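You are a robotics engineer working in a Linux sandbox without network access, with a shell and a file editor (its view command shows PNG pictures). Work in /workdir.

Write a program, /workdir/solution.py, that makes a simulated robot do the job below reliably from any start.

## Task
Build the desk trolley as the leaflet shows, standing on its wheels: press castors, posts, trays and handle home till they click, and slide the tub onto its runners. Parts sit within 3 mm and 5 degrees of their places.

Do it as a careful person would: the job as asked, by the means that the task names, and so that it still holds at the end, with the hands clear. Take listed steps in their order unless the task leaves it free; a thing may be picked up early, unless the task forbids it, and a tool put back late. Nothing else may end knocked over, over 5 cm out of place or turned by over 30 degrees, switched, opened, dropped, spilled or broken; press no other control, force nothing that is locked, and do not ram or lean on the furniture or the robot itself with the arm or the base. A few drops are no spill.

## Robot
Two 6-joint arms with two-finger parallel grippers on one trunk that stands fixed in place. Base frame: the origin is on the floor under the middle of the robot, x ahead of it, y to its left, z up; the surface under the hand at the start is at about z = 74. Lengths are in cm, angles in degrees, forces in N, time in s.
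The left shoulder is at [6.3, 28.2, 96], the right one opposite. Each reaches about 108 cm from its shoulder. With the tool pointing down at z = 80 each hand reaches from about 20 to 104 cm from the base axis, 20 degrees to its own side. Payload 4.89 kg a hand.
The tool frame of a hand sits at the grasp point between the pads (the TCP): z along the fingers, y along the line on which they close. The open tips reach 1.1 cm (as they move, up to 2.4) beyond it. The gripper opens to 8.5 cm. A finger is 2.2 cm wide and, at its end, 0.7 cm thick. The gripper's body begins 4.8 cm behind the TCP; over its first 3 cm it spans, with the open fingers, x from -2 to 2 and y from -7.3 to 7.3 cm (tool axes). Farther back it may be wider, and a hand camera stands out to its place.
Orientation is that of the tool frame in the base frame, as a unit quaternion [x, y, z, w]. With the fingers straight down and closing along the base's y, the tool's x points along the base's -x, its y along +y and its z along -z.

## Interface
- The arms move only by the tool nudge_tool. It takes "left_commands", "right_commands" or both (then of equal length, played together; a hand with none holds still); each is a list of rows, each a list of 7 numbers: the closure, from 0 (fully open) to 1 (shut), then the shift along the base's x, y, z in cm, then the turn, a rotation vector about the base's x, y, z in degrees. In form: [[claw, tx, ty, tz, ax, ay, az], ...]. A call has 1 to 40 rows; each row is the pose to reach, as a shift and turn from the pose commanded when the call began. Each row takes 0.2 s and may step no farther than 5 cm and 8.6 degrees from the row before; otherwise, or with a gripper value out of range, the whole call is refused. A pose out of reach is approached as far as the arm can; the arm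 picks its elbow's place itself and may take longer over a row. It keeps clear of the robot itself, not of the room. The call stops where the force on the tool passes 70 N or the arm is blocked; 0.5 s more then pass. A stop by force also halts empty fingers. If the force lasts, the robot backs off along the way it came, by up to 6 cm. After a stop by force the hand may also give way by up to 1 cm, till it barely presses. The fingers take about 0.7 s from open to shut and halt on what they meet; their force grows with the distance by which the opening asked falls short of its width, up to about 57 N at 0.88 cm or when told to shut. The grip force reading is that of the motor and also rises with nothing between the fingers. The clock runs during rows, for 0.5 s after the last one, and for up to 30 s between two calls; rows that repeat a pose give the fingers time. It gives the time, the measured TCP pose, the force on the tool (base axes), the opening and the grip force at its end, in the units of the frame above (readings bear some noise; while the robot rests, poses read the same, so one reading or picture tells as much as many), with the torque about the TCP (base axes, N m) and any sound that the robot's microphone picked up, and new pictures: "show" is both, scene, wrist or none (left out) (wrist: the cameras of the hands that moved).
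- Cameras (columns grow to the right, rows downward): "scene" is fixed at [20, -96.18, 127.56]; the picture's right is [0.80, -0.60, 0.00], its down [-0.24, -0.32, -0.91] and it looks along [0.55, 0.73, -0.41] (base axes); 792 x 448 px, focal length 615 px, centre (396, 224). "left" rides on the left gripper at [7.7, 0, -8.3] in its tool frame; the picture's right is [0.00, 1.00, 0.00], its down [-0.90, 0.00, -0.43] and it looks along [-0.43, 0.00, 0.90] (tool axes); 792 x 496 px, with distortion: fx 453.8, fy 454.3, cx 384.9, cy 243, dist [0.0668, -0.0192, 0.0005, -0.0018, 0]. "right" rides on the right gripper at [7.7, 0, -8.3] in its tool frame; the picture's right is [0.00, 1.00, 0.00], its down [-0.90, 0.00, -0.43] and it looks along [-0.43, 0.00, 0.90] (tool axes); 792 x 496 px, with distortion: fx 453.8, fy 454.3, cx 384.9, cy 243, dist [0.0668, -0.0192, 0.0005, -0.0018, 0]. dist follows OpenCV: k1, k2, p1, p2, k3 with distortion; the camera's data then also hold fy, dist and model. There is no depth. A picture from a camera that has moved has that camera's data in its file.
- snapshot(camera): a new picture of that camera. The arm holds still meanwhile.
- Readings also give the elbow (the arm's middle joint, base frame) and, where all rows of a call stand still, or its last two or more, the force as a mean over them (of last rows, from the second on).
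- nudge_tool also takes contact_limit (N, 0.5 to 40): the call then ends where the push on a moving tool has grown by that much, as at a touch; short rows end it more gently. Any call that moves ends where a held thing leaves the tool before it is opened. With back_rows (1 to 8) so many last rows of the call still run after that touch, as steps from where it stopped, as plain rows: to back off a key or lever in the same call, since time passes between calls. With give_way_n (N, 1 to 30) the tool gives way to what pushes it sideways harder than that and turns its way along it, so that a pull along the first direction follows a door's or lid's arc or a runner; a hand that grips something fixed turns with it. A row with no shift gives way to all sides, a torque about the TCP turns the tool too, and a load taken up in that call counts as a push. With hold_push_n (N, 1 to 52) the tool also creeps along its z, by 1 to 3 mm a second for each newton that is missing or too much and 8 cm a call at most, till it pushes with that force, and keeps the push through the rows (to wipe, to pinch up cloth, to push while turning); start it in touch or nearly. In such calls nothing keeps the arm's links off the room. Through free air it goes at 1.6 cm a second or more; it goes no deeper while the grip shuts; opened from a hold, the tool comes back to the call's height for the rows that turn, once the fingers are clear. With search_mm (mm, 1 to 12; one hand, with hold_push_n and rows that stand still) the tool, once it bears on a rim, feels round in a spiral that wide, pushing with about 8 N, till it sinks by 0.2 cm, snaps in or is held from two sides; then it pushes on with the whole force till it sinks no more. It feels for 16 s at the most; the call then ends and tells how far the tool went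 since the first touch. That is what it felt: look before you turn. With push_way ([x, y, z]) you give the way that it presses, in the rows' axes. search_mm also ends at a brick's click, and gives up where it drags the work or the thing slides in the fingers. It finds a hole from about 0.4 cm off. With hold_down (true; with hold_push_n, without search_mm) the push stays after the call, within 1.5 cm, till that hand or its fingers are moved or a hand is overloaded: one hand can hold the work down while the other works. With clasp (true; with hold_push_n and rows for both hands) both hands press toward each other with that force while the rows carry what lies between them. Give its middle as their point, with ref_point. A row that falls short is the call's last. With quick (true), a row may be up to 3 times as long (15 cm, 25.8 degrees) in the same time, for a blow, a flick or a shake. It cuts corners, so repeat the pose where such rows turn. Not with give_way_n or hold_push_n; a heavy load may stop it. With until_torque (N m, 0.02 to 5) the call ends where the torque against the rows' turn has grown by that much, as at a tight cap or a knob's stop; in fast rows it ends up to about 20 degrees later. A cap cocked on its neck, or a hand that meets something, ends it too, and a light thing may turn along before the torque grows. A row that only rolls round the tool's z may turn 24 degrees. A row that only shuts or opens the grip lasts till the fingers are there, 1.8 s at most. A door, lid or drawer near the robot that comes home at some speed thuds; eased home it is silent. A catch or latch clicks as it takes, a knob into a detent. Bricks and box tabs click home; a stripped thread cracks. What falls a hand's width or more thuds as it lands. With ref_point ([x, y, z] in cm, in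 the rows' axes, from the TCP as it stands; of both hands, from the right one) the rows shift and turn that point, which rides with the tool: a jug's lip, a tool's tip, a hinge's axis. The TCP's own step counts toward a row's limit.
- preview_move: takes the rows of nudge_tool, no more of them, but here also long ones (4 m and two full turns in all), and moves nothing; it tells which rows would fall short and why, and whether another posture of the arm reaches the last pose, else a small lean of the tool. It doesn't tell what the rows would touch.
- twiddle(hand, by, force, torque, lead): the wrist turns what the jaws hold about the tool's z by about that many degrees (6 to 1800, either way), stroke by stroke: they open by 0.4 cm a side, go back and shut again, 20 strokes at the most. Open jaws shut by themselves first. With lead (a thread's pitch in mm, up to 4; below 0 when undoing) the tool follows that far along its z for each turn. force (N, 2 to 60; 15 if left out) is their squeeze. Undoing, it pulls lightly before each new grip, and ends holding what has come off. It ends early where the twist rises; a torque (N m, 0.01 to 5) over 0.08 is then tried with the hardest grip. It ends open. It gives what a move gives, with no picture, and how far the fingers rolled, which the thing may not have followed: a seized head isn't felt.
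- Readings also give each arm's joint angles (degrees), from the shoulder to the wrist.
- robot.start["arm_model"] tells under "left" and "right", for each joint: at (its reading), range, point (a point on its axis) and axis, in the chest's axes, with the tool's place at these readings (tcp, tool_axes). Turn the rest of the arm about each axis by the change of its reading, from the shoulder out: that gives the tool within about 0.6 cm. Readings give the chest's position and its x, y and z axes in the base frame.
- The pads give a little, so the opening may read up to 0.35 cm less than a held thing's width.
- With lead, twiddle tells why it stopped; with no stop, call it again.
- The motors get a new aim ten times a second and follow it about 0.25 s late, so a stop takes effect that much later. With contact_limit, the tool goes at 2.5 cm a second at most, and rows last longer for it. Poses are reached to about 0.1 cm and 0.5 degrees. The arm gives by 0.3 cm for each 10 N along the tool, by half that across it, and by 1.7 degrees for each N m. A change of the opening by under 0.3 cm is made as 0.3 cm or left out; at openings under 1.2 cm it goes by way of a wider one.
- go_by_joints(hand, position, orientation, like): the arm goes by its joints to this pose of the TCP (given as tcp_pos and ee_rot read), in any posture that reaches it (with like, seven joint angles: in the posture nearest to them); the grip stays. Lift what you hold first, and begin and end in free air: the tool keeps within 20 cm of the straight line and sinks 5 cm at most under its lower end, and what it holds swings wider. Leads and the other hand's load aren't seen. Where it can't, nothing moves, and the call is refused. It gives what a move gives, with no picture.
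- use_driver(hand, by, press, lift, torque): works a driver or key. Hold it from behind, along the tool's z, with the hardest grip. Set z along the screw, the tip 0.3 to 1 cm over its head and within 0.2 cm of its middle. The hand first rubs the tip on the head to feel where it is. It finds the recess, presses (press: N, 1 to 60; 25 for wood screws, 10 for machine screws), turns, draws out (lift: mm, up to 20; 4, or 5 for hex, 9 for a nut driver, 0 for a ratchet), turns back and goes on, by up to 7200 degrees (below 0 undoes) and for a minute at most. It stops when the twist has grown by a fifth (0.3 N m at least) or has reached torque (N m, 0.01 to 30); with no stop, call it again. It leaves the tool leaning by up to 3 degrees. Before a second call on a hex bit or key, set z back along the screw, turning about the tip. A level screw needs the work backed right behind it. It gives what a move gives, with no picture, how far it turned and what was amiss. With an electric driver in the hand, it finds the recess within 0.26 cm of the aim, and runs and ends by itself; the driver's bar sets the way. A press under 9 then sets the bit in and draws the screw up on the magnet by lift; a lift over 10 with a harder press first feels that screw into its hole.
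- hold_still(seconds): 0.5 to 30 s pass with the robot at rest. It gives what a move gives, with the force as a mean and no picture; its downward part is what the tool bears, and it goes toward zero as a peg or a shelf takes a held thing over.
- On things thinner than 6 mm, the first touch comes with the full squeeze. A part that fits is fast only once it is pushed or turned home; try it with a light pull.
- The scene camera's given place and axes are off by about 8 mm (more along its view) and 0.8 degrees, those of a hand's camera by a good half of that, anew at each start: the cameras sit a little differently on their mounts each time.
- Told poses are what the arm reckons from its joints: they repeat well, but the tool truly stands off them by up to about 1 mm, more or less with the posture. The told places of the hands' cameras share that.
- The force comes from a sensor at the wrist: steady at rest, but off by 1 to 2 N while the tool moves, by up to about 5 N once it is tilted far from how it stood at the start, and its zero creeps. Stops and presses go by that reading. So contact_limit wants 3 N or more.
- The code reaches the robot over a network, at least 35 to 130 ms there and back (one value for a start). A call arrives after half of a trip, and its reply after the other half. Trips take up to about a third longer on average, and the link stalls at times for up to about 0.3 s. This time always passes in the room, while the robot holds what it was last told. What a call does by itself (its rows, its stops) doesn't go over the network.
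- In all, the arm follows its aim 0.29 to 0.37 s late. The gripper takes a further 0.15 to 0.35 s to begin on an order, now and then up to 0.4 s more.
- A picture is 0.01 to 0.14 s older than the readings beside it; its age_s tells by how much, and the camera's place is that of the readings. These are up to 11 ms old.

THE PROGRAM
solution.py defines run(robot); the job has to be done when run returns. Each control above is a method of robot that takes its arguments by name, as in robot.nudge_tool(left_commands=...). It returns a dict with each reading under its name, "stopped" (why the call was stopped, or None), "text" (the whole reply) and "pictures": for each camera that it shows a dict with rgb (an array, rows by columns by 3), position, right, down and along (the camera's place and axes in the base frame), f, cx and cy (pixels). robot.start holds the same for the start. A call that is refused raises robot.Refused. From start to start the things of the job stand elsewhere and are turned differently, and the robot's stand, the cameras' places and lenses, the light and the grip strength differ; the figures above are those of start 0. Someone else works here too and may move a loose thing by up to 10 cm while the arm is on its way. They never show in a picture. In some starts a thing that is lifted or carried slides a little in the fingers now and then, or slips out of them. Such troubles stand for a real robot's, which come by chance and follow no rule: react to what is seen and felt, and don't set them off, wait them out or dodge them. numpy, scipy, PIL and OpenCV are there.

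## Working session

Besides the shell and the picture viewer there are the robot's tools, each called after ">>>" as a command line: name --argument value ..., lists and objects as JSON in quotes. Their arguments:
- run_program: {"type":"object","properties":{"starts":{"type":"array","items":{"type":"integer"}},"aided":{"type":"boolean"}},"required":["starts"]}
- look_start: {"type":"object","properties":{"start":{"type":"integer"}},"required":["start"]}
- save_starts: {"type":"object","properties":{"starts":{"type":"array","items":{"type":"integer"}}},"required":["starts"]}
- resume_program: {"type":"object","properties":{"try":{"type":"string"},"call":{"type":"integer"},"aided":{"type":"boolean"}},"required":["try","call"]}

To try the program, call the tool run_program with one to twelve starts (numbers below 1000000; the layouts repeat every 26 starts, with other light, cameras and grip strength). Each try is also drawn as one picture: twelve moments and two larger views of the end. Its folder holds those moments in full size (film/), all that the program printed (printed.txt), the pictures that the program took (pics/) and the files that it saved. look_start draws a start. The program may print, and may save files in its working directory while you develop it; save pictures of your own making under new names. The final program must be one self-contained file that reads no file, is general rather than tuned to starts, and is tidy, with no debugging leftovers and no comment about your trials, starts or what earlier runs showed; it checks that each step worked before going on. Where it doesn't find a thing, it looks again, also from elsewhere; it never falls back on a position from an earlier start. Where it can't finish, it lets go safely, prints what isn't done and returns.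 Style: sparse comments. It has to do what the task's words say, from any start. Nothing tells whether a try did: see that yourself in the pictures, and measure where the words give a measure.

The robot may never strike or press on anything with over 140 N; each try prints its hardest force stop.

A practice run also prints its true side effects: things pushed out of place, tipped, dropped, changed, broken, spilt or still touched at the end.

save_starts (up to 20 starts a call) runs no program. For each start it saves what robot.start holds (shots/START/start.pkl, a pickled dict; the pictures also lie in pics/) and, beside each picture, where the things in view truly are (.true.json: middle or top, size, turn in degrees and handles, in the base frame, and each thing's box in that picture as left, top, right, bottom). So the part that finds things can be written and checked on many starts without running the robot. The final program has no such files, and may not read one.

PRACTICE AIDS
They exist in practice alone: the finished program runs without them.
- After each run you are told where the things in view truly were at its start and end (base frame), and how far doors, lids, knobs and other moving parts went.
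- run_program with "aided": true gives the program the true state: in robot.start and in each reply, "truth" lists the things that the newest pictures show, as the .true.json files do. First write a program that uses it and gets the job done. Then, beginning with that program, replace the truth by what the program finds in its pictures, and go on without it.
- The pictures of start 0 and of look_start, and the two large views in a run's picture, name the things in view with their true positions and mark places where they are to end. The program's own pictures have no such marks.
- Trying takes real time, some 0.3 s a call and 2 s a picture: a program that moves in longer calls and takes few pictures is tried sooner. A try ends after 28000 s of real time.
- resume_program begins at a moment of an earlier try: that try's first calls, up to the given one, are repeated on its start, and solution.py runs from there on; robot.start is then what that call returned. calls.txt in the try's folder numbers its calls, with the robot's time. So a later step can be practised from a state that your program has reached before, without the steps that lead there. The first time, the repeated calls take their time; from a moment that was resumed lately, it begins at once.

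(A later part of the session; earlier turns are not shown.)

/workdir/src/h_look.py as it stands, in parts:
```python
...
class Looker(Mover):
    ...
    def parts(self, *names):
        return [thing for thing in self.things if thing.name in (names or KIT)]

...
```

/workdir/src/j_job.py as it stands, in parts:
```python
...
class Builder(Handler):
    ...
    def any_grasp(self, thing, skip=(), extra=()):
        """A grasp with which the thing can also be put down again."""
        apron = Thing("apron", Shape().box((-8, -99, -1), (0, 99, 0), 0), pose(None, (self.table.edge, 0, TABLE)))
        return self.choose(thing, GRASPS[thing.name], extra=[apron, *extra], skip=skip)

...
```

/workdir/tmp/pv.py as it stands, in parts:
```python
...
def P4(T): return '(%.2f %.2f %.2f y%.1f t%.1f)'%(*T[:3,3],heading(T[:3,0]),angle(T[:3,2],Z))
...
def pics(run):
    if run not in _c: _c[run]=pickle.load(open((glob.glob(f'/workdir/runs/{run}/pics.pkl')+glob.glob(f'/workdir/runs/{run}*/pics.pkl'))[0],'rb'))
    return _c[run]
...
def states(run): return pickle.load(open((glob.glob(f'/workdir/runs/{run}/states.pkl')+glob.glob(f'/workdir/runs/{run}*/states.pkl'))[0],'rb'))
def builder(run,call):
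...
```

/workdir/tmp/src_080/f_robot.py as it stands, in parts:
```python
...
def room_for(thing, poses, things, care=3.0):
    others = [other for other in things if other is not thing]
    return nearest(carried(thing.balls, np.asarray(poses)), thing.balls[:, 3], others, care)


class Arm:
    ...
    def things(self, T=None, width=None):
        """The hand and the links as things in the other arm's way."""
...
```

>>> run_program --starts '[410,411,412,413,414,415,416,417,418,419,420,421]' --aided true

```text
start 410: the program ran to its end; ended at 2551 s after 1357 calls; force stops 0; side effects: none; picture: runs/081_start410/film.png
truly, at the start (base frame, cm): desk trolley base middle [76.5, -11.5, 75.3], turned -90.0 degrees; small hanging tub middle [66.3, -52.5, 75.8], turned 91.0 degrees; small castor middle [59.5, -41.2, 74.7], turned -6.0 degrees; small castor middle [65.8, -12.7, 74.7], turned -162.0 degrees; small castor middle [59.8, -15.8, 74.7], turned 167.0 degrees; small castor middle [69.3, -41.3, 74.7], turned 175.0 degrees; short post middle [59.7, 27.4, 79.5], turned -84.0 degrees; short post middle [60.1, 22.4, 79.5], turned -84.0 degrees; short post middle [60.6, 17.4, 79.5], turned -84.0 degrees; short post middle [61.1, 12.4, 79.5], turned -84.0 degrees; desk trolley shelf middle [91.8, 31.9, 75.3], turned -159.0 degrees; desk trolley top middle [88.8, -51.1, 75.8], turned -13.0 degrees; small push handle middle [85.5, 12.0, 75.7], turned -56.0 degrees; short post middle [65.0, 27.9, 79.5], turned -84.0 degrees; short post middle [65.5, 22.9, 79.5], turned -84.0 degrees; short post middle [66.0, 17.9, 79.5], turned -84.0 degrees
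truly, at the end (base frame, cm): desk trolley base middle [74.5, -12.0, 80.4], turned 92.0 degrees; small hanging tub middle [74.5, -12.1, 97.0], turned 92.0 degrees; small castor middle [68.5, -3.1, 78.2], turned 133.0 degrees; small castor middle [69.2, -21.4, 78.2], turned -131.0 degrees; short post middle [69.2, -21.5, 95.5], turned 39.0 degrees; short post middle [68.5, -3.1, 85.4], turned -171.0 degrees; short post middle [80.6, -21.0, 85.4], turned -109.0 degrees; desk trolley shelf middle [74.5, -12.0, 90.5], turned -88.0 degrees; desk trolley top middle [74.5, -12.0, 100.1], turned -88.0 degrees; small push handle middle [74.9, -22.5, 104.4], turned -88.0 degrees; short post middle [80.6, -21.0, 95.5], turned -92.0 degrees; short post middle [69.2, -21.4, 85.4], turned 36.0 degrees; castor block middle [64.5, -32.0, 74.8], turned -90.0 degrees; post block middle [63.2, 20.2, 74.9], turned -84.0 degrees; small castor hood middle [68.6, -21.0, 76.2], turned to 86.2 degrees (shut 0.0, open 360.0); small castor wheel middle [68.5, -20.9, 75.5], turned to 125.3 degrees (shut 0.0, open 360.0)
truly, parts that move: small castor hood turns from 0 (shut) to 360 (open) degrees: 86.2 at the start, 86.2 to 86.2 on the way, 86.2 at the end; small castor wheel turns from 0 (shut) to 360 (open) degrees: 125.3 at the start, 125.3 to 125.3 on the way, 125.3 at the end
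the castor slipped out of the fingers
the castor slipped out of the fingers
the post slipped out of the fingers
the post is not where it was
there is no room for the fingers at the post
the post slipped out of the fingers
the shelf slipped out of the fingers
the top slipped out of the fingers
the tub slipped out of the fingers
The trolley is built.

start 411: the program ran to its end; ended at 2616 s after 1514 calls; force stops 0; side effects: none; picture: runs/081_start411/film.png
truly, at the start (base frame, cm): desk trolley base middle [86.5, -21.5, 75.3], turned -90.0 degrees; small hanging tub middle [78.6, -57.2, 75.8], turned 92.0 degrees; small castor middle [84.0, -43.9, 74.7], turned 122.0 degrees; small castor middle [97.5, -13.9, 74.7], turned -35.0 degrees; small castor middle [88.1, -39.6, 74.7], turned -134.0 degrees; small castor middle [68.7, -20.1, 74.7], turned 91.0 degrees; short post middle [74.6, 20.9, 79.5], turned -95.0 degrees; short post middle [74.2, 15.9, 79.5], turned -95.0 degrees; short post middle [73.8, 11.0, 79.5], turned -95.0 degrees; short post middle [73.3, 6.0, 79.5], turned -95.0 degrees; desk trolley shelf middle [91.6, 15.0, 75.3], turned -92.0 degrees; desk trolley top middle [101.5, -51.2, 75.8], turned -64.0 degrees; small push handle middle [86.5, -5.7, 75.9], turned 96.0 degrees; short post middle [80.0, 20.5, 79.5], turned -95.0 degrees; short post middle [79.6, 15.5, 79.5], turned -95.0 degrees; short post middle [79.1, 10.5, 79.5], turned -95.0 degrees
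truly, at the end (base frame, cm): desk trolley base middle [84.5, -21.1, 80.4], turned 89.0 degrees; small hanging tub middle [76.6, -57.8, 75.8], turned 104.0 degrees; small castor middle [79.0, -11.8, 78.2], turned 130.0 degrees; short post middle [79.0, -11.8, 95.5], turned -56.0 degrees; short post middle [78.7, -30.2, 95.5], turned -104.0 degrees; short post middle [79.0, -11.8, 85.4], turned 115.0 degrees; short post middle [78.7, -30.2, 85.4], turned 26.0 degrees; desk trolley shelf middle [84.5, -21.1, 90.5], turned -91.0 degrees; desk trolley top middle [84.5, -21.1, 100.1], turned -91.0 degrees; small push handle middle [84.4, -31.5, 104.4], turned -91.0 degrees; short post middle [90.4, -12.0, 95.5], turned -91.0 degrees; short post middle [90.1, -30.4, 95.5], turned 149.0 degrees; short post middle [90.4, -12.0, 85.4], turned -104.0 degrees; short post middle [90.1, -30.4, 85.4], turned 39.0 degrees; castor block middle [74.5, -42.0, 74.8], turned -90.0 degrees
truly, parts that move: small castor wheel turns from 0 (shut) to 360 (open) degrees: -0.2 at the start, -0.2 to 108.5 on the way, 108.5 at the end; small castor hood turns from 0 (shut) to 360 (open) degrees: 7.2 at the start, -126.8 to 68.5 on the way, -94.8 at the end
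the castor slipped out of the fingers
the castor slipped out of the fingers
the handle slipped out of the fingers
the post is not where it was
the shelf slipped out of the fingers
the top slipped out of the fingers
there is no room to pass the handle on
the tub slipped out of the fingers
the fingers missed the tub
the fingers missed the tub
the fingers missed the tub
the fingers missed the tub
the fingers missed the tub
the fingers missed the tub
Not done: 1 x tub

start 412: the program ran to its end; ended at 2160 s after 1231 calls; force stops 0; side effects: dt tub on the floor; picture: runs/081_start412/film.png
truly, at the start (base frame, cm): desk trolley base middle [76.5, -16.5, 75.3], turned -90.0 degrees; small hanging tub middle [66.3, -62.2, 75.8], turned -152.0 degrees; small castor middle [62.6, -23.1, 74.7], turned 59.0 degrees; small castor middle [61.0, -27.6, 74.7], turned -142.0 degrees; small castor middle [57.3, -47.7, 74.7], turned -103.0 degrees; small castor middle [58.2, -1.4, 74.7], turned -70.0 degrees; short post middle [62.6, 28.5, 79.5], turned -89.0 degrees; short post middle [62.7, 23.5, 79.5], turned -89.0 degrees; short post middle [62.7, 18.5, 79.5], turned -89.0 degrees; short post middle [62.8, 13.5, 79.5], turned -89.0 degrees; desk trolley shelf middle [85.6, 21.6, 75.3], turned 117.0 degrees; desk trolley top middle [91.8, -54.3, 75.8], turned 83.0 degrees; small push handle middle [76.1, -0.9, 78.3], turned -86.0 degrees; short post middle [68.0, 28.6, 79.5], turned -89.0 degrees; short post middle [68.1, 23.6, 79.5], turned -89.0 degrees; short post middle [68.1, 18.6, 79.5], turned -89.0 degrees
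truly, at the end (base frame, cm): desk trolley base middle [74.4, -16.8, 80.4], turned 90.0 degrees; small castor middle [68.7, -26.0, 78.2], turned -137.0 degrees; small castor middle [80.1, -26.0, 78.2], turned -44.0 degrees; small castor middle [68.6, -7.6, 78.2], turned 141.0 degrees; short post middle [68.6, -7.6, 95.5], turned -105.0 degrees; short post middle [68.7, -26.0, 95.5], turned -121.0 degrees; short post middle [68.6, -7.6, 85.4], turned -30.0 degrees; short post middle [68.7, -26.0, 85.4], turned -161.0 degrees; desk trolley shelf middle [74.4, -16.8, 90.5], turned 90.0 degrees; desk trolley top middle [74.4, -16.8, 100.1], turned -90.0 degrees; small push handle middle [74.4, -27.2, 104.4], turned -90.0 degrees; short post middle [80.0, -7.6, 95.5], turned -14.0 degrees; short post middle [80.1, -26.0, 95.5], turned -74.0 degrees; short post middle [80.0, -7.6, 85.4], turned 30.0 degrees; short post middle [80.1, -26.0, 85.4], turned 26.0 degrees; castor block middle [64.5, -37.0, 74.8], turned -91.0 degrees
the castor slipped out of the fingers
the castor slipped out of the fingers
the shelf slipped out of the fingers
the top slipped out of the fingers
the handle slipped out of the fingers
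the tub slipped out of the fingers
no tub is in view
no tub is in view
no tub is in view
no tub is in view
no tub is in view
no tub is in view
Not done: 1 x tub

start 413: the program ran to its end; ended at 950 s after 502 calls; force stops 0; side effects: none; picture: runs/081_start413/film.png
truly, at the start (base frame, cm): desk trolley base middle [86.5, -21.5, 75.3], turned -90.0 degrees; small hanging tub middle [88.9, -67.5, 75.8], turned -9.0 degrees; small castor middle [93.1, -48.3, 74.7], turned 156.0 degrees; small castor middle [89.3, -37.2, 74.7], turned -61.0 degrees; small castor middle [71.0, -22.7, 74.7], turned 36.0 degrees; small castor middle [98.1, -36.1, 74.7], turned -30.0 degrees; short post middle [76.6, 17.6, 79.5], turned -88.0 degrees; short post middle [76.8, 12.6, 79.5], turned -88.0 degrees; short post middle [76.9, 7.6, 79.5], turned -88.0 degrees; short post middle [77.0, 2.6, 79.5], turned -88.0 degrees; desk trolley shelf middle [98.5, 17.3, 75.3], turned 77.0 degrees; desk trolley top middle [109.0, -49.5, 75.8], turned -89.0 degrees; small push handle middle [100.8, -15.7, 75.7], turned -151.0 degrees; short post middle [82.0, 17.8, 79.5], turned -88.0 degrees; short post middle [82.2, 12.8, 79.5], turned -88.0 degrees; short post middle [82.3, 7.8, 79.5], turned -88.0 degrees
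truly, at the end (base frame, cm): 
the castor slipped out of the fingers
the castor slipped out of the fingers
the castor is not where it was
the castor can't be gripped where it lies
the castor can't be gripped where it lies
the castor can't be gripped where it lies
the castor can't be gripped where it lies
the castor can't be gripped where it lies
the castor can't be gripped where it lies
the castor can't be gripped where it lies
Not done: 1 x castor, 8 x post, 1 x shelf, 1 x top, 1 x handle, 1 x tub

start 414: the program ran to its end; ended at 1845 s after 1002 calls; force stops 0; side effects: none; picture: runs/081_start414/film.png
truly, at the start (base frame, cm): desk trolley base middle [76.5, -1.5, 75.3], turned -90.0 degrees; small hanging tub middle [65.2, -46.6, 75.8], turned -174.0 degrees; small castor middle [65.5, -4.9, 74.7], turned -74.0 degrees; small castor middle [59.2, -3.9, 74.7], turned -77.0 degrees; small castor middle [70.9, -31.7, 74.6], turned 98.0 degrees; small castor middle [62.6, -11.1, 74.7], turned 86.0 degrees; short post middle [61.3, 43.1, 79.5], turned -84.0 degrees; short post middle [61.8, 38.2, 79.5], turned -84.0 degrees; short post middle [62.3, 33.2, 79.5], turned -84.0 degrees; short post middle [62.8, 28.2, 79.5], turned -84.0 degrees; desk trolley shelf middle [89.7, 28.2, 75.3], turned 134.0 degrees; desk trolley top middle [85.4, -31.3, 75.8], turned -93.0 degrees; small push handle middle [67.6, 19.3, 78.3], turned -87.0 degrees; short post middle [66.7, 43.7, 79.5], turned -84.0 degrees; short post middle [67.2, 38.7, 79.5], turned -84.0 degrees; short post middle [67.7, 33.7, 79.5], turned -84.0 degrees
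truly, at the end (base frame, cm): desk trolley base middle [74.0, 1.1, 80.4], turned 90.0 degrees; small hanging tub middle [74.0, 1.0, 97.0], turned -90.0 degrees; small castor middle [68.3, -8.1, 78.2], turned -138.0 degrees; small castor middle [79.7, -8.1, 78.2], turned -34.0 degrees; short post middle [68.3, 10.3, 95.5], turned 35.0 degrees; short post middle [79.7, 10.3, 95.5], turned 125.0 degrees; short post middle [68.3, 10.3, 85.4], turned 16.0 degrees; short post middle [79.7, 10.3, 85.4], turned -99.0 degrees; desk trolley shelf middle [74.0, 1.1, 90.5], turned 90.0 degrees; desk trolley top middle [74.0, 1.1, 100.1], turned -90.0 degrees; small push handle middle [74.0, -9.3, 104.4], turned -90.0 degrees; short post middle [68.3, -8.1, 95.5], turned 67.0 degrees; short post middle [68.3, -8.1, 85.4], turned 144.0 degrees; short post middle [79.7, -8.1, 85.4], turned -176.0 degrees; post block middle [64.8, 36.0, 74.9], turned -84.0 degrees; castor block middle [64.5, -22.0, 74.8], turned -90.0 degrees
truly, parts that move: small castor hood turns from 0 (shut) to 360 (open) degrees: -0.1 at the start, -127.1 to 93.5 on the way, -8 at the end; small castor wheel turns from 0 (shut) to 360 (open) degrees: -20.7 at the start, -20.7 to 84.3 on the way, 21.1 at the end
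the castor is not where it was
the castor slipped out of the fingers
the handle slipped out of the fingers
the tub slipped out of the fingers
The trolley is built.

start 415: the program ran to its end; ended at 2232 s after 1268 calls; force stops 0; side effects: none; picture: runs/081_start415/film.png
truly, at the start (base frame, cm): desk trolley base middle [86.5, -16.5, 75.3], turned -90.0 degrees; small hanging tub middle [76.7, -53.6, 75.8], turned 10.0 degrees; small castor middle [71.2, -20.8, 74.7], turned -144.0 degrees; small castor middle [98.4, -11.3, 74.7], turned -15.0 degrees; small castor middle [67.3, -24.7, 74.7], turned 133.0 degrees; small castor middle [96.8, -31.2, 74.7], turned -28.0 degrees; short post middle [76.3, 29.3, 79.5], turned -100.0 degrees; short post middle [75.5, 24.4, 79.5], turned -100.0 degrees; short post middle [74.6, 19.4, 79.5], turned -100.0 degrees; short post middle [73.8, 14.5, 79.5], turned -100.0 degrees; desk trolley shelf middle [98.9, 17.8, 75.3], turned -177.0 degrees; desk trolley top middle [100.5, -53.6, 75.8], turned -50.0 degrees; small push handle middle [72.4, -7.9, 75.7], turned 45.0 degrees; short post middle [81.6, 28.4, 79.5], turned -100.0 degrees; short post middle [80.8, 23.5, 79.5], turned -100.0 degrees; short post middle [80.0, 18.5, 79.5], turned -100.0 degrees
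truly, at the end (base frame, cm): desk trolley base middle [84.4, -16.9, 80.4], turned 89.0 degrees; small hanging tub middle [84.3, -16.8, 97.0], turned -91.0 degrees; small castor middle [78.8, -7.7, 78.2], turned 135.0 degrees; short post middle [78.8, -7.7, 95.5], turned -75.0 degrees; short post middle [90.0, -26.2, 95.5], turned -82.0 degrees; short post middle [78.8, -7.7, 85.4], turned 78.0 degrees; short post middle [78.6, -26.1, 85.4], turned 47.0 degrees; desk trolley shelf middle [84.4, -16.9, 90.5], turned 89.0 degrees; desk trolley top middle [84.4, -16.9, 100.1], turned -90.0 degrees; small push handle middle [84.3, -27.4, 104.4], turned -90.0 degrees; short post middle [78.6, -26.1, 95.5], turned -134.0 degrees; short post middle [90.0, -26.2, 85.4], turned -115.0 degrees; castor block middle [74.5, -37.0, 74.8], turned -90.0 degrees
truly, parts that move: small castor wheel turns from 0 (shut) to 360 (open) degrees: 75.7 at the start, 75.7 to 76.8 on the way, 76.8 at the end; small castor hood turns from 0 (shut) to 360 (open) degrees: 6 at the start, -144.3 to 81.8 on the way, -53.3 at the end
the castor slipped out of the fingers
the handle slipped out of the fingers
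the shelf slipped out of the fingers
the top slipped out of the fingers
the tub slipped out of the fingers
The trolley is built.

start 416: the program ran to its end; ended at 1970 s after 1128 calls; force stops 0; side effects: none; picture: runs/081_start416/film.png
truly, at the start (base frame, cm): desk trolley base middle [81.5, -11.5, 75.3], turned -90.0 degrees; small hanging tub middle [68.2, -46.8, 75.8], turned -91.0 degrees; small castor middle [65.5, -22.8, 74.7], turned -5.0 degrees; small castor middle [68.9, -17.8, 74.7], turned -5.0 degrees; small castor middle [84.4, -33.4, 74.7], turned 143.0 degrees; small castor middle [63.6, -16.3, 74.7], turned -46.0 degrees; short post middle [64.3, 33.3, 79.5], turned -92.0 degrees; short post middle [64.1, 28.3, 79.5], turned -92.0 degrees; short post middle [63.9, 23.3, 79.5], turned -92.0 degrees; short post middle [63.7, 18.3, 79.5], turned -92.0 degrees; desk trolley shelf middle [92.6, 27.0, 75.3], turned -26.0 degrees; desk trolley top middle [93.9, -50.8, 75.8], turned 162.0 degrees; small push handle middle [74.6, 7.1, 78.3], turned -94.0 degrees; short post middle [69.7, 33.1, 79.5], turned -92.0 degrees; short post middle [69.5, 28.1, 79.5], turned -92.0 degrees; short post middle [69.3, 23.1, 79.5], turned -92.0 degrees
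truly, at the end (base frame, cm): desk trolley base middle [78.9, -11.4, 80.4], turned 91.0 degrees; small hanging tub middle [66.5, -47.1, 75.8], turned -83.0 degrees; small castor middle [73.4, -20.6, 78.2], turned -133.0 degrees; small castor middle [84.8, -20.5, 78.2], turned -39.0 degrees; small castor middle [73.1, -2.2, 78.2], turned 135.0 degrees; short post middle [73.1, -2.2, 95.5], turned -165.0 degrees; short post middle [73.4, -20.6, 95.5], turned -61.0 degrees; short post middle [73.1, -2.2, 85.4], turned -31.0 degrees; short post middle [73.4, -20.6, 85.4], turned 1.0 degrees; desk trolley shelf middle [78.9, -11.4, 90.5], turned -89.0 degrees; desk trolley top middle [78.9, -11.4, 100.1], turned -89.0 degrees; small push handle middle [79.1, -21.8, 104.4], turned -89.0 degrees; short post middle [84.5, -2.1, 95.5], turned -46.0 degrees; short post middle [84.8, -20.5, 95.5], turned 13.0 degrees; short post middle [84.5, -2.1, 85.4], turned -106.0 degrees; short post middle [84.8, -20.5, 85.4], turned 151.0 degrees
the shelf slipped out of the fingers
the handle slipped out of the fingers
the tub slipped out of the fingers
the tub is not where it was
the fingers missed the tub
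the tub is not where it was
the fingers missed the tub
the tub is not where it was
the fingers missed the tub
Not done: 1 x tub

start 417: the program ran to its end; ended at 2229 s after 1236 calls; force stops 0; side effects: none; picture: runs/081_start417/film.png
truly, at the start (base frame, cm): desk trolley base middle [86.5, -11.5, 75.3], turned -90.0 degrees; small hanging tub middle [78.9, -60.9, 75.8], turned 1.0 degrees; small castor middle [74.2, -17.1, 74.7], turned -139.0 degrees; small castor middle [84.2, -47.3, 74.7], turned 51.0 degrees; small castor middle [70.7, -10.1, 74.7], turned 41.0 degrees; short post middle [72.2, 31.8, 79.5], turned -80.0 degrees; short post middle [73.0, 26.9, 79.5], turned -80.0 degrees; short post middle [73.9, 22.0, 79.5], turned -80.0 degrees; short post middle [74.7, 17.0, 79.5], turned -80.0 degrees; desk trolley shelf middle [95.5, 31.6, 75.3], turned -105.0 degrees; desk trolley top middle [97.8, -44.2, 75.8], turned -81.0 degrees; small push handle middle [99.2, -0.3, 75.7], turned 176.0 degrees; short post middle [77.5, 32.7, 79.5], turned -80.0 degrees; short post middle [78.3, 27.8, 79.5], turned -80.0 degrees; short post middle [79.2, 22.9, 79.5], turned -80.0 degrees; short post middle [80.0, 18.0, 79.5], turned -80.0 degrees
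truly, at the end (base frame, cm): desk trolley base middle [83.2, -9.0, 80.4], turned 92.0 degrees; small hanging tub middle [78.9, -60.9, 75.8], turned 1.0 degrees; small castor middle [77.2, 0.0, 78.2], turned 137.0 degrees; small castor middle [77.8, -18.4, 78.2], turned -139.0 degrees; short post middle [77.2, 0.0, 95.5], turned -153.0 degrees; short post middle [89.2, -18.0, 95.5], turned -65.0 degrees; short post middle [77.2, 0.0, 85.4], turned -152.0 degrees; short post middle [77.8, -18.4, 85.4], turned -38.0 degrees; desk trolley shelf middle [83.2, -9.0, 90.5], turned -88.0 degrees; desk trolley top middle [83.2, -9.0, 100.1], turned 92.0 degrees; small push handle middle [78.2, -18.7, 74.9], turned -106.0 degrees; short post middle [77.8, -18.4, 95.5], turned 138.0 degrees; short post middle [89.2, -18.0, 85.4], turned -50.0 degrees; castor block middle [74.2, -32.1, 74.8], turned -89.0 degrees
truly, parts that move: small castor wheel turns from 0 (shut) to 360 (open) degrees: -1 at the start, -70.9 to 137.9 on the way, -70.9 at the end; small castor hood turns from 0 (shut) to 360 (open) degrees: 0 at the start, -96.6 to 97.1 on the way, 61 at the end; small castor hood turns from 0 (shut) to 360 (open) degrees: -76.9 at the start, -79 to -76.9 on the way, -79 at the end; small castor hood turns from 0 (shut) to 360 (open) degrees: 95.8 at the start, 95.8 to 97.8 on the way, 96.5 at the end; small castor hood turns from 0 (shut) to 360 (open) degrees: 28 at the start, 28 to 28 on the way, 28 at the end; small castor hood turns from 0 (shut) to 360 (open) degrees: -21 at the start, -21 to -21 on the way, -21 at the end; small castor hood turns from 0 (shut) to 360 (open) degrees: 25.7 at the start, 20.8 to 25.7 on the way, 22.2 at the end; small castor hood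 turns from 0 (shut) to 360 (open) degrees: -78.8 at the start, -79.8 to -78.8 on the way, -79.8 at the end
the castor slipped out of the fingers
the castor slipped out of the fingers
the castor slipped out of the fingers
the castor slipped out of the fingers
the handle slipped out of the fingers
the shelf slipped out of the fingers
the top slipped out of the fingers
the handle slipped out of the fingers
the handle doesn't go into its place
there is no free spot for the handle
there is no free spot for the handle
there is no free spot for the handle
there is no free spot for the handle
there is no free spot for the handle
Not done: 1 x handle, 1 x tub

start 418: the program ran to its end; ended at 2088 s after 1165 calls; force stops 0; side effects: dt tub on the floor; dt top was dropped, not set down; dt shelf was dropped, not set down; dt tub was dropped, not set down; picture: runs/081_start418/film.png
truly, at the start (base frame, cm): desk trolley base middle [86.5, -21.5, 75.3], turned -90.0 degrees; small hanging tub middle [73.9, -60.9, 75.8], turned 111.0 degrees; small castor middle [85.5, -45.8, 74.7], turned 86.0 degrees; small castor middle [72.9, -15.9, 74.7], turned -122.0 degrees; small castor middle [68.6, -31.7, 74.7], turned 49.0 degrees; small castor middle [99.3, -23.5, 74.7], turned 173.0 degrees; short post middle [70.9, 20.6, 79.5], turned -95.0 degrees; short post middle [70.4, 15.6, 79.5], turned -95.0 degrees; short post middle [70.0, 10.7, 79.5], turned -95.0 degrees; short post middle [69.5, 5.7, 79.5], turned -95.0 degrees; desk trolley shelf middle [93.0, 21.5, 75.3], turned -101.0 degrees; desk trolley top middle [95.1, -52.9, 75.8], turned 90.0 degrees; small push handle middle [79.9, -4.2, 76.0], turned 110.0 degrees; short post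 middle [76.2, 20.1, 79.5], turned -95.0 degrees; short post middle [75.8, 15.2, 79.5], turned -95.0 degrees; short post middle [75.4, 10.2, 79.5], turned -95.0 degrees
truly, at the end (base frame, cm): desk trolley base middle [85.2, -23.3, 80.4], turned 85.0 degrees; small hanging tub middle [49.7, -42.5, 1.8], turned -113.0 degrees; small castor middle [78.6, -31.9, 78.2], turned -137.0 degrees; short post middle [80.3, -13.6, 95.5], turned -85.0 degrees; short post middle [78.6, -31.9, 95.5], turned 4.0 degrees; short post middle [80.3, -13.6, 85.4], turned -10.0 degrees; short post middle [78.6, -31.9, 85.4], turned 3.0 degrees; desk trolley shelf middle [85.2, -23.3, 90.5], turned -95.0 degrees; desk trolley top middle [85.2, -23.3, 100.1], turned -95.0 degrees; small push handle middle [84.2, -33.6, 104.4], turned -95.0 degrees; short post middle [91.7, -14.6, 95.5], turned -133.0 degrees; short post middle [90.0, -32.9, 95.5], turned 65.0 degrees; short post middle [91.7, -14.6, 85.4], turned 155.0 degrees; short post middle [90.0, -33.0, 85.4], turned -25.0 degrees; castor block middle [74.5, -42.0, 74.8], turned -90.0 degrees; small castor hood middle [78.1, -31.4, 76.2], turned to 87.4 degrees (shut 0.0, open 360.0)
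truly, parts that move: small castor hood turns from 0 (shut) to 360 (open) degrees: 104.1 at the start, -157.7 to 107.5 on the way, 87.4 at the end
the fingers didn't get to the castor
the shelf slipped out of the fingers
the top slipped out of the fingers
the handle slipped out of the fingers
the tub slipped out of the fingers
no tub is in view
no tub is in view
no tub is in view
no tub is in view
no tub is in view
no tub is in view
Not done: 1 x tub

start 419: the program ran to its end; ended at 1516 s after 814 calls; force stops 0; side effects: none; picture: runs/081_start419/film.png
truly, at the start (base frame, cm): desk trolley base middle [81.5, -6.5, 75.3], turned -90.0 degrees; small hanging tub middle [69.8, -50.0, 75.8], turned 84.0 degrees; small castor middle [63.5, -6.1, 74.7], turned 136.0 degrees; small castor middle [78.0, -25.3, 74.8], turned 178.0 degrees; small castor middle [69.2, -17.7, 74.7], turned -13.0 degrees; small castor middle [94.4, -25.0, 74.7], turned -105.0 degrees; short post middle [66.6, 38.8, 79.5], turned -96.0 degrees; short post middle [66.1, 33.8, 79.5], turned -96.0 degrees; short post middle [65.5, 28.9, 79.5], turned -96.0 degrees; short post middle [64.9, 23.9, 79.5], turned -96.0 degrees; desk trolley shelf middle [91.0, 33.7, 75.3], turned -139.0 degrees; desk trolley top middle [92.1, -41.1, 75.8], turned -17.0 degrees; small push handle middle [95.2, 1.0, 75.7], turned 163.0 degrees; short post middle [72.0, 38.2, 79.5], turned -96.0 degrees; short post middle [71.4, 33.2, 79.5], turned -96.0 degrees; short post middle [70.9, 28.3, 79.5], turned -96.0 degrees
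truly, at the end (base frame, cm): desk trolley base middle [82.1, -5.9, 75.3], turned -90.0 degrees; small hanging tub middle [69.8, -50.0, 75.8], turned 84.0 degrees; small castor middle [87.8, -15.1, 77.5], turned -43.0 degrees; small castor middle [76.4, -15.1, 77.5], turned -140.0 degrees; small castor middle [87.8, 3.3, 77.5], turned 45.0 degrees; small castor middle [76.4, 3.3, 77.5], turned -153.0 degrees; short post middle [66.6, 38.8, 79.5], turned -96.0 degrees; short post middle [66.1, 33.8, 79.5], turned -96.0 degrees; short post middle [65.5, 28.9, 79.5], turned -96.0 degrees; short post middle [64.9, 23.9, 79.5], turned -96.0 degrees; desk trolley shelf middle [91.0, 33.7, 75.3], turned -139.0 degrees; desk trolley top middle [92.1, -41.1, 75.8], turned -17.0 degrees; small push handle middle [96.4, -9.3, 75.7], turned 125.0 degrees; short post middle [72.0, 38.2, 79.5], turned -96.0 degrees; short post middle [71.4, 33.2, 79.5], turned -96.0 degrees; short post middle [70.9, 28.3, 79.5], turned -96.0 degrees
the castor slipped out of the fingers
the castor slipped out of the fingers
the castor doesn't go into its place
the castor doesn't go into its place
the handle slipped out of the fingers
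the handle is in the way
the handle is in the way
the handle is in the way
the handle is in the way
the handle is in the way
the handle is in the way
Not done: 8 x post, 1 x shelf, 1 x top, 1 x handle, 1 x tub

start 420: the program ran to its end; ended at 2394 s after 1353 calls; force stops 0; side effects: none; picture: runs/081_start420/film.png
truly, at the start (base frame, cm): desk trolley base middle [76.5, -1.5, 75.3], turned -90.0 degrees; small hanging tub middle [69.4, -39.2, 75.8], turned 93.0 degrees; small castor middle [58.8, 4.9, 74.7], turned -106.0 degrees; small castor middle [76.0, -18.6, 74.7], turned 54.0 degrees; small castor middle [91.6, -7.5, 74.7], turned 40.0 degrees; small castor middle [58.3, -4.7, 74.7], turned 152.0 degrees; short post middle [59.6, 39.0, 79.5], turned -87.0 degrees; short post middle [59.8, 34.0, 79.5], turned -87.0 degrees; short post middle [60.1, 29.0, 79.5], turned -87.0 degrees; short post middle [60.3, 24.0, 79.5], turned -87.0 degrees; desk trolley shelf middle [84.4, 31.8, 75.3], turned 38.0 degrees; desk trolley top middle [86.9, -33.7, 75.8], turned -92.0 degrees; small push handle middle [66.5, 13.5, 78.3], turned -90.0 degrees; short post middle [65.0, 39.2, 79.5], turned -87.0 degrees; short post middle [65.2, 34.2, 79.5], turned -87.0 degrees; short post middle [65.5, 29.2, 79.5], turned -87.0 degrees
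truly, at the end (base frame, cm): desk trolley base middle [72.5, -1.8, 80.4], turned 84.0 degrees; small hanging tub middle [72.5, -1.9, 97.0], turned 84.0 degrees; small castor middle [77.2, -11.6, 78.2], turned -50.0 degrees; small castor middle [65.9, -10.4, 78.2], turned -146.0 degrees; short post middle [67.8, 7.9, 95.5], turned 54.0 degrees; short post middle [65.9, -10.4, 95.5], turned 147.0 degrees; short post middle [67.8, 7.9, 85.4], turned -78.0 degrees; short post middle [65.9, -10.4, 85.4], turned 125.0 degrees; desk trolley shelf middle [72.5, -1.8, 90.5], turned 84.0 degrees; desk trolley top middle [72.5, -1.8, 100.1], turned -96.0 degrees; small push handle middle [71.4, -12.2, 104.4], turned -96.0 degrees; short post middle [79.1, 6.7, 95.5], turned -120.0 degrees; short post middle [77.2, -11.6, 95.5], turned 145.0 degrees; short post middle [79.1, 6.7, 85.4], turned 116.0 degrees; short post middle [77.2, -11.6, 85.4], turned 148.0 degrees; post block middle [62.6, 31.7, 74.9], turned -87.0 degrees
the castor slipped out of the fingers
the castor is not where it was
the castor is not where it was
the castor slipped out of the fingers
the shelf slipped out of the fingers
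the top slipped out of the fingers
the handle slipped out of the fingers
the tub slipped out of the fingers
The trolley is built.

start 421: the program ran to its end; ended at 2695 s after 1550 calls; force stops 0; side effects: none; picture: runs/081_start421/film.png
truly, at the start (base frame, cm): 
truly, at the end (base frame, cm): desk trolley base middle [79.2, -6.6, 80.4], turned 90.0 degrees; small hanging tub middle [72.2, -46.1, 75.8], turned -63.0 degrees; small castor middle [73.5, -15.8, 78.2], turned 163.0 degrees; small castor middle [73.5, 2.6, 78.2], turned 135.0 degrees; short post middle [73.5, 2.6, 95.5], turned 48.0 degrees; short post middle [84.9, -15.8, 95.5], turned -147.0 degrees; short post middle [73.5, 2.6, 85.4], turned -100.0 degrees; short post middle [73.5, -15.8, 85.4], turned 15.0 degrees; desk trolley shelf middle [79.2, -6.6, 90.5], turned 90.0 degrees; desk trolley top middle [79.2, -6.6, 100.1], turned -90.0 degrees; small push handle middle [79.2, -17.0, 104.4], turned -90.0 degrees; short post middle [73.5, -15.8, 95.5], turned -143.0 degrees; short post middle [84.9, -15.8, 85.4], turned -62.0 degrees; post block middle [69.9, 28.4, 74.9], turned -87.0 degrees; castor block middle [69.5, -27.0, 74.8], turned -90.0 degrees
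truly, parts that move: small castor wheel turns from 0 (shut) to 360 (open) degrees: -1 at the start, -1 to 176.6 on the way, 17.7 at the end; small castor hood turns from 0 (shut) to 360 (open) degrees: 13.5 at the start, -106.8 to 49.2 on the way, 17.7 at the end; small castor hood turns from 0 (shut) to 360 (open) degrees: 7.7 at the start, 7.7 to 7.7 on the way, 7.7 at the end; small castor hood turns from 0 (shut) to 360 (open) degrees: 49.2 at the start, 49.2 to 49.2 on the way, 49.2 at the end; small castor hood turns from 0 (shut) to 360 (open) degrees: -48.8 at the start, -48.8 to -48.8 on the way, -48.8 at the end; small castor hood turns from 0 (shut) to 360 (open) degrees: -68 at the start, -68 to -68 on the way, -68 at the end; small castor hood turns from 0 (shut) to 360 (open) degrees: 42.5 at the start, 39.2 to 42.5 on the way, 39.2 at the end; small castor hood turns from 0 (shut) to 360 (open) degrees: -68.4 at the start, -69.9 to -68.4 on the way, -69.9 at the end
the castor is not where it was
the castor slipped out of the fingers
the castor slipped out of the fingers
the castor slipped out of the fingers
the castor slipped out of the fingers
the handle slipped out of the fingers
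the shelf slipped out of the fingers
the top slipped out of the fingers
there is no free way for the arm
the tub slipped out of the fingers
the fingers missed the tub
the fingers missed the tub
the tub is not where it was
the fingers missed the tub
the fingers missed the tub
the fingers missed the tub
Not done: 1 x tub
```

```bash
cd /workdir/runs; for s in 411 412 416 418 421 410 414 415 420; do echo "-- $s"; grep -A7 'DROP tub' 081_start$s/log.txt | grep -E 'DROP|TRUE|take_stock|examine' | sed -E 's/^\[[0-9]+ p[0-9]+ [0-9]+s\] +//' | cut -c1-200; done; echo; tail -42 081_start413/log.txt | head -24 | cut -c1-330
```

```text
-- 411
DROP tub(75.46 -58.14 76.55 y107.3 t0.3)
take_stock -> base(84.52 -21.08 79.14 y-90.9 t0.0) tub(76.49 -58.12 77.89 y103.8 t0.3) 3 0
TRUE posts 8 [('base', [84.5, -21.1, 80.4], 89.0, 0), ('tub', [76.6, -57.8, 75.8], 104.0, 0), ('castor', [90.4, -12.0, 78.2], 46.0, 180), ('castor', [90.1, -30.4, 78.2], -5.0, 180), ('shelf', [84.5, -
-- 412
DROP tub(65.62 -62.10 114.24 y25.8 t3.7)
!! examine the tub is not where it was pics [223, 222, 224] scores [0.18]
take_stock -> base(74.35 -16.78 79.18 y-89.8 t0.2) 3 0
-- 416
DROP tub(68.12 -46.67 76.55 y89.5 t0.4)
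take_stock -> base(78.90 -11.32 79.17 y-89.1 t0.1) tub(67.27 -47.34 77.91 y97.1 t0.4) 3 0
TRUE posts 8 [('base', [78.9, -11.4, 80.4], 91.0, 0), ('tub', [66.5, -47.1, 75.8], -83.0, 0), ('castor', [73.4, -20.6, 78.2], -133.0, 180), ('castor', [84.8, -20.5, 78.2], -39.0, 180), ('castor', [73.
-- 418
DROP tub(72.24 -61.65 94.21 y107.2 t3.4)
take_stock -> base(85.19 -23.27 79.13 y-95.5 t0.1) 3 0
TRUE posts 8 [('base', [85.2, -23.3, 80.4], 85.0, 0), ('tub', [49.7, -42.5, 1.8], -113.0, 0), ('castor', [78.6, -31.9, 78.2], -137.0, 180), ('castor', [80.3, -13.6, 78.2], 127.0, 180), ('shelf', [85.2
-- 421
DROP tub(72.52 -45.58 76.58 y119.9 t0.3)
take_stock -> base(79.28 -6.54 79.11 y-89.9 t0.1) tub(72.14 -46.11 77.95 y117.4 t0.1) 3 0
TRUE posts 8 [('base', [79.2, -6.6, 80.4], 90.0, 0), ('tub', [72.2, -46.1, 75.8], -63.0, 0), ('castor', [73.5, 2.6, 78.2], 135.0, 180), ('shelf', [79.2, -6.6, 90.5], 90.0, 0), ('top', [79.2, -6.6, 100
-- 410
-- 414
DROP tub(60.03 -40.54 86.70 y42.5 t3.9)
examine -> tub(63.57 -42.25 74.15 y44.4 t0.2) pics [180, 181, 182] scores [0.85]
take_stock -> base(73.92 1.06 79.14 y-90.0 t0.2) tub(63.57 -42.25 74.15 y44.4 t0.2) 3 0
TRUE posts 8 [('base', [74.0, 1.1, 80.4], 90.0, 0), ('tub', [63.6, -42.3, 75.8], -136.0, 0), ('castor', [68.3, -8.1, 78.2], -138.0, 180), ('castor', [79.7, 10.3, 78.2], 43.0, 180), ('shelf', [74.0, 1.
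-- 415
DROP tub(73.47 -53.07 108.45 y9.5 t3.7)
examine -> tub(85.07 -66.86 74.11 y-61.0 t0.3) pics [231, 232, 233] scores [0.84]
take_stock -> base(84.31 -16.83 79.20 y-90.7 t0.0) tub(85.07 -66.86 74.11 y-61.0 t0.3) 3 0
-- 420
DROP tub(69.34 -39.10 76.58 y92.6 t1.1)
examine -> tub(68.01 -39.59 74.24 y96.2 t0.5) pics [273, 275, 274] scores [0.65]
take_stock -> base(72.43 -1.96 79.16 y-95.9 t0.1) tub(68.01 -39.59 74.24 y96.2 t0.5) 3 0
TRUE posts 8 [('base', [72.5, -1.9, 80.4], 84.0, 0), ('tub', [68.2, -39.4, 75.8], 96.0, 0), ('castor', [79.1, 6.6, 78.2], 43.0, 180), ('castor', [67.8, 7.8, 78.2], 129.0, 180), ('castor', [65.9, -10.5

[334 p106 105s]      TRUE posts 0 []
[334 p106 105s] mount_castor [ 9.2 -5.7  0. ]
[341 p109 108s]    examine -> castor(98.50 -26.83 75.04 y-82.9 t52.6) pics [107, 106, 108] scores [0.73]
[341 p109 108s] make_room castor(98.50 -26.83 75.04 y-82.9 t52.6)
[341 p109 109s] !! make_room the castor can't be gripped where it lies pics [107, 106, 108] scores [0.73]
[341 p109 109s] recover
[366 p121 117s]    take_stock -> base(86.67 -21.39 76.64 y89.2 t179.8) shelf(98.54 17.32 74.00 y77.5 t0.1) top(109.07 -49.50 75.14 y-88.9 t0.1) tub(88.96 -67.53 74.05 y170.6 t0.0) handle(103.14 -14.35 76.57 y-150.8 t133.8) castor(98.46 -26.86 75.04 y-81.3 t50.6) 3 8
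[366 p121 117s]      TRUE posts 0 []
[366 p121 117s] mount_castor [ 9.2 -5.7  0. ]
[373 p124 120s]    examine -> castor(98.51 -26.85 75.02 y-82.7 t51.9) pics [122, 121, 123] scores [0.73]
[373 p124 121s] make_room castor(98.51 -26.85 75.02 y-82.7 t51.9)
[373 p124 122s] !! make_room the castor can't be gripped where it lies pics [122, 121, 123] scores [0.73]
[373 p124 122s] recover
[398 p136 130s]    take_stock -> base(86.67 -21.39 76.61 y89.2 t179.9) shelf(98.53 17.30 74.01 y77.5 t0.1) top(109.06 -49.51 75.12 y-88.9 t0.1) tub(88.95 -67.53 74.04 y170.5 t0.0) handle(103.14 -14.37 76.56 y-150.8 t133.8) castor(98.47 -26.88 74.99 y-80.9 t50.0) 3 8
[398 p136 130s]      TRUE posts 0 []
[398 p136 130s] mount_castor [ 9.2 -5.7  0. ]
[405 p139 132s]    examine -> castor(98.51 -26.84 75.04 y-83.2 t52.0) pics [137, 136, 138] scores [0.71]
[405 p139 133s] make_room castor(98.51 -26.84 75.04 y-83.2 t52.0)
[405 p139 134s] !! make_room the castor can't be gripped where it lies pics [137, 136, 138] scores [0.71]
[405 p139 134s] recover
[430 p151 141s]    take_stock -> base(86.69 -21.40 76.64 y89.3 t179.9) shelf(98.54 17.31 74.00 y77.5 t0.1) top(109.06 -49.49 75.13 y-88.9 t0.1) tub(88.95 -67.51 74.06 y170.6 t0.1) handle(103.16 -14.37 76.56 y-150.8 t133.8) castor(98.44 -26.87 75.05 y-81.6 t50.7) 3 8
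[430 p151 141s]      TRUE posts 0 []
[430 p151 141s] mount_castor [ 9.2 -5.7  0. ]
[437 p154 144s]    examine -> castor(98.50 -26.83 75.04 y-82.8 t52.4) pics [152, 151, 153] scores [0.73]
```

```bash
cd /workdir/runs && grep -n -A200 '== step 16' 081_start417/log.txt | grep -vE 'TRUE|dip' | sed -E 's/^[0-9]+-\[([0-9]+) p[0-9]+ [0-9]+s\] +/\1 /' | cut -c1-230 | head -52; grep -B3 -A3 'no room to pass' 081_start411/log.txt | cut -c1-250;  grep -B6 'no free way' 081_start421/log.txt | cut -c1-250
```

```text
252:[1033 p225 171s] == step 16 wall 1740
1033 mount_handle
1040 examine -> handle(87.68 -34.46 76.53 y128.6 t133.7) pics [226, 227, 225] scores [0.75]
1047 approach -> right handle(87.70 -34.46 76.58 y128.8 t133.6) G(w2.0 o3.4 c-0.02) tool (91.98 -30.64 77.19 y128.8 t178.4) pics [228] scores [0.74]
1049 close -> 2.0
1050 hand_over right  
1052 DROP handle(81.74 -43.31 92.56 y123.8 t127.9)
1053 heard: thud
1054 travel right (91.93 -30.63 81.23 y128.8 t178.6) -> (80.53 -28.99 104.43 y12.5 t101.8) [1.99 3.  ] other (46.03 45.98 103.95 y169.9 t170.2)
1054 !! hand_over the handle slipped out of the fingers pics [228] scores [0.74]
1054 recover
1084 take_stock -> base(83.77 -10.28 79.17 y-88.8 t0.1) tub(78.92 -60.95 74.12 y1.2 t0.1) handle(90.48 -46.61 76.54 y154.2 t133.4) 3 0
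1084 mount_handle
1091 examine -> handle(90.48 -46.58 76.53 y154.0 t133.5) pics [243, 242, 241] scores [0.73]
1098 approach -> right handle(90.47 -46.58 76.57 y154.3 t133.0) G(w2.0 o3.4 c-0.02) tool (92.67 -41.36 77.21 y154.0 t178.1) pics [244] scores [0.79]
1100 close -> 2.0
1101 hand_over right  
1109 measure -> handle(75.70 -1.45 110.91 y-49.4 t78.7) base(83.77 -10.28 79.17 y-88.8 t0.1) hold [-0.35 -5.73  0.73]  pics [245, 246] scores [0.71]
1117 approach -> left handle(75.76 -1.38 110.99 y-47.1 t79.3) G(w1.6 o3.4 c0.29) tool (79.72 1.83 113.65 y26.6 t107.8) pics [247] scores [0.68]
1119 close -> 1.6
1131 measure -> handle(83.93 -19.42 105.23 y-89.0 t1.3) base(83.69 -10.22 79.21 y-88.8 t0.1) hold [-1.71 -4.56  3.31]  pics [248, 249, 250] scores [0.67, 0.57]
1149 measure -> handle(83.79 -19.44 105.26 y-88.5 t0.2) base(83.47 -9.93 79.21 y-88.8 t0.2) hold [-1.74 -4.55  3.37]  pics [251, 252, 253] scores [0.67, 0.58]
1167 measure -> handle(83.67 -19.04 105.41 y-88.5 t0.2) base(83.42 -9.66 79.20 y-88.8 t0.1) hold [-1.69 -4.52  3.32]  pics [254, 255, 256] scores [0.68, 0.6]
1185 measure -> handle(83.63 -18.86 105.32 y-88.6 t0.5) base(83.27 -9.34 79.21 y-88.5 t0.1) hold [-1.68 -4.55  3.31]  pics [257, 258, 259] scores [0.68, 0.6]
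1195 !! insert the handle doesn't go into its place pics [257, 258, 259] scores [0.68, 0.6]
1195 recover
1202 put_aside left
1202 !! put_aside there is no free spot for the handle pics [261, 260, 262] scores [0.72]
1202 recover
1209 put_aside left
1209 !! put_aside there is no free spot for the handle pics [265, 264, 263] scores [0.73]
1209 recover
1216 put_aside left
1216 !! put_aside there is no free spot for the handle pics [266, 268, 267] scores [0.74]
1216 recover
1223 put_aside left
1223 !! put_aside there is no free spot for the handle pics [271, 270, 269] scores [0.74]
1223 recover
1230 put_aside left
1230 !! put_aside there is no free spot for the handle pics [272, 274, 273] scores [0.73]
1230 !! persist giving up pics [272, 274, 273] scores [0.73]
1230 put_aside left
1230 !! put_aside there is no free spot for the handle pics [272, 274, 273] scores [0.73]
1231 STOP row 5 (left hand): touch; the c [83.06, -20.54, 108.63] [2.4, 1.4, -1.1]
1232 heard: thud
1236 end
[1099 p236 167s]    approach -> left handle(76.75 9.59 86.49 y142.8 t36.1) G(w2.0 o3.4 c-0.02) tool (79.15 14.77 88.18 y-37.0 t144.0) pics [235] scores [0.68]
[1101 p236 167s]    close -> 2.0
[1103 p236 167s] hand_over left  
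[1103 p236 168s] !! hand_over there is no room to pass the handle on pics [235] scores [0.68]
[1103 p236 168s] recover
[1115 p239 169s] put_aside left
[1115 p239 169s] set_down left (95.98 15.29 75.18 y108.8 t66.9)
[1118 p252 190s] mount_handle
[1126 p255 190s]    examine -> handle(92.04 13.04 76.52 y-99.7 t133.4) pics [253, 252, 254] scores [0.73]
[1133 p256 191s]    approach -> left handle(92.02 13.02 76.52 y-99.7 t133.2) G(w2.0 o3.4 c-0.02) tool (86.38 13.65 77.18 y80.2 t178.2) pics [255] scores [0.82]
[1135 p256 191s]    close -> 2.0
[1136 p256 191s] hand_over left  
[1136 p256 199s]    travel left (86.35 13.67 81.19 y80.2 t178.2) -> (64.84 -40.97 83.81 y72.5 t143.8) [3. 3.] other (45.98 -46.00 104.02 y-170.3 t170.2)
[1136 p256 199s] !! hand_over there is no free way for the arm pics [255] scores [0.82]
```

```bash
cd /workdir/tmp && cat > k4.py <<'E'
from pv import *
run='081_start413'
st=states(run); print(list(st))
call=max(k for k in st if isinstance(k,int))
s=builder(run,call)
c=s.parts('castor')[0]; print(P4(c.T))
T=[T for n,T in pics(run)[153]['things'] if n=='castor'][0]; c.T=T; print(P4(c.T))
for t in s.things[1:]: print(t.name,P4(t.T),round(float(room_for(c,[c.T],[t],30)[0]),1)) if t.name!='post' else 0
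for skip in ([],[s.trolley],[s.leaflet],s.parts('top'),s.things[2:],s.things[1:]):
    p=s.any_grasp(c,skip); print([t.name for t in skip][:3], p and (round(p.cost,2),p.arm.name,P4(c.T@p.grasp.T)))
E
OMP_NUM_THREADS=1 python3 k4.py; python3 pv.py 081_start413 151 152 153 -c 3 -s 0.6 -raw
```

```text
[53, 't72', 139, 't157', 263, 298]
(98.49 -26.84 75.00 y-81.0 t51.2)
(98.44 -26.87 75.05 y-81.6 t50.7)
leaflet (111.42 -12.70 74.00 y2.0 t28.0) 11.3
base (86.74 -21.37 76.59 y89.6 t180.0) 2.9
shelf (98.51 17.32 74.03 y77.5 t0.0) 30.0
top (109.05 -49.50 75.13 y-89.0 t0.1) 9.1
tub (88.96 -67.53 74.02 y170.6 t0.0) 30.0
holder (79.69 10.19 74.03 y91.6 t0.0) 29.3
holder (74.54 -41.77 74.03 y90.0 t0.1) 18.1
holder (77.02 -4.50 74.06 y-180.0 t0.0) 23.2
handle (103.14 -14.34 76.57 y-150.8 t133.8) 4.8
castor (98.44 -26.87 75.05 y-81.6 t50.7) 30.0
[] None
['base'] None
['leaflet'] None
['top'] None
['base', 'shelf', 'top'] None
['leaflet', 'base', 'shelf'] None
```

```bash
cd /workdir/runs && awk '/^\[1131 /,/^\[1195 /' 081_start417/log.txt | grep -E 'dip|STOP|measure' | sed -E 's/^\[([0-9]+) p[0-9]+ [0-9]+s\] +/\1 /' | cut -c1-150 | head -24; for d in 076* 077* 080* 081*; do awk '/mount_handle/,/== step 17/' $d/log.txt | grep -c dip; done | tr '\n' ' '; cd ../tmp; python3 pv.py 081_start417 248 249 250 257 258 259 -c 3 -s 0.6
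```

```text
1131 measure -> handle(83.93 -19.42 105.23 y-89.0 t1.3) base(83.69 -10.22 79.21 y-88.8 t0.1) hold [-1.71 -4.56  3.31]  pics [248, 249, 250] scores [0.
1135 dip [-0.18  0.03  1.19] [0.  0.2 8.9]
1136 dip [-0.16  0.01  1.17] [-0.1  0.4  8.8]
1137 dip [-0.15  0.07  1.18] [-0.3  0.3  9.2]
1138 dip [-0.14  0.05  1.18] [-0.4  0.2  9. ]
1139 dip [-0.16  0.02  1.19] [0.5 0.2 7.5]
1140 dip [-0.12  0.02  1.18] [0.2 0.2 8.5]
1141 dip [-0.13  0.01  1.17] [0.1 0.4 7.2]
1149 measure -> handle(83.79 -19.44 105.26 y-88.5 t0.2) base(83.47 -9.93 79.21 y-88.8 t0.2) hold [-1.74 -4.55  3.37]  pics [251, 252, 253] scores [0.6
1153 dip [-0.08  0.03  1.11] [0.3 0.1 7.4]
1154 dip [-0.09  0.01  1.12] [-0.1 -0.1  5.6]
1155 dip [-0.13 -0.01  1.13] [0.3 0.  6.2]
1156 dip [-0.08  0.03  1.11] [-0.2 -0.2  5.8]
1157 dip [-0.07  0.03  1.11] [-0.1 -0.4  5.9]
1158 dip [-0.1   0.02  1.13] [ 0.1 -0.6  6. ]
1159 dip [-0.09  0.04  1.11] [ 0.2 -0.2  5.5]
1167 measure -> handle(83.67 -19.04 105.41 y-88.5 t0.2) base(83.42 -9.66 79.20 y-88.8 t0.1) hold [-1.69 -4.52  3.32]  pics [254, 255, 256] scores [0.6
1171 dip [-0.01  0.02  1.22] [ 0.2 -0.4  8.5]
1172 dip [0.01 0.04 1.22] [-0.4  0.1  8.2]
1173 dip [-0.01 -0.03  1.22] [ 0.4 -0.4  8.4]
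1174 dip [0.01 0.01 1.22] [ 0.5 -0.3  7.2]
1175 dip [-0.02 -0.    1.22] [ 0.2 -0.1  7.5]
1176 dip [-0.01  0.03  1.22] [ 0.2 -0.4  8.9]
1177 dip [0.01 0.03 1.21] [ 0.2 -0.3  8.8]
1 0 1 1 1 1 1 1 1 1 1 1 1 1 1 1 1 1 1 1 0 1 1 1 0 0 1 1 1 1 1 1 1 1 1 1 1 1 1 0 1 1 1 28 1 0 1 1 
```

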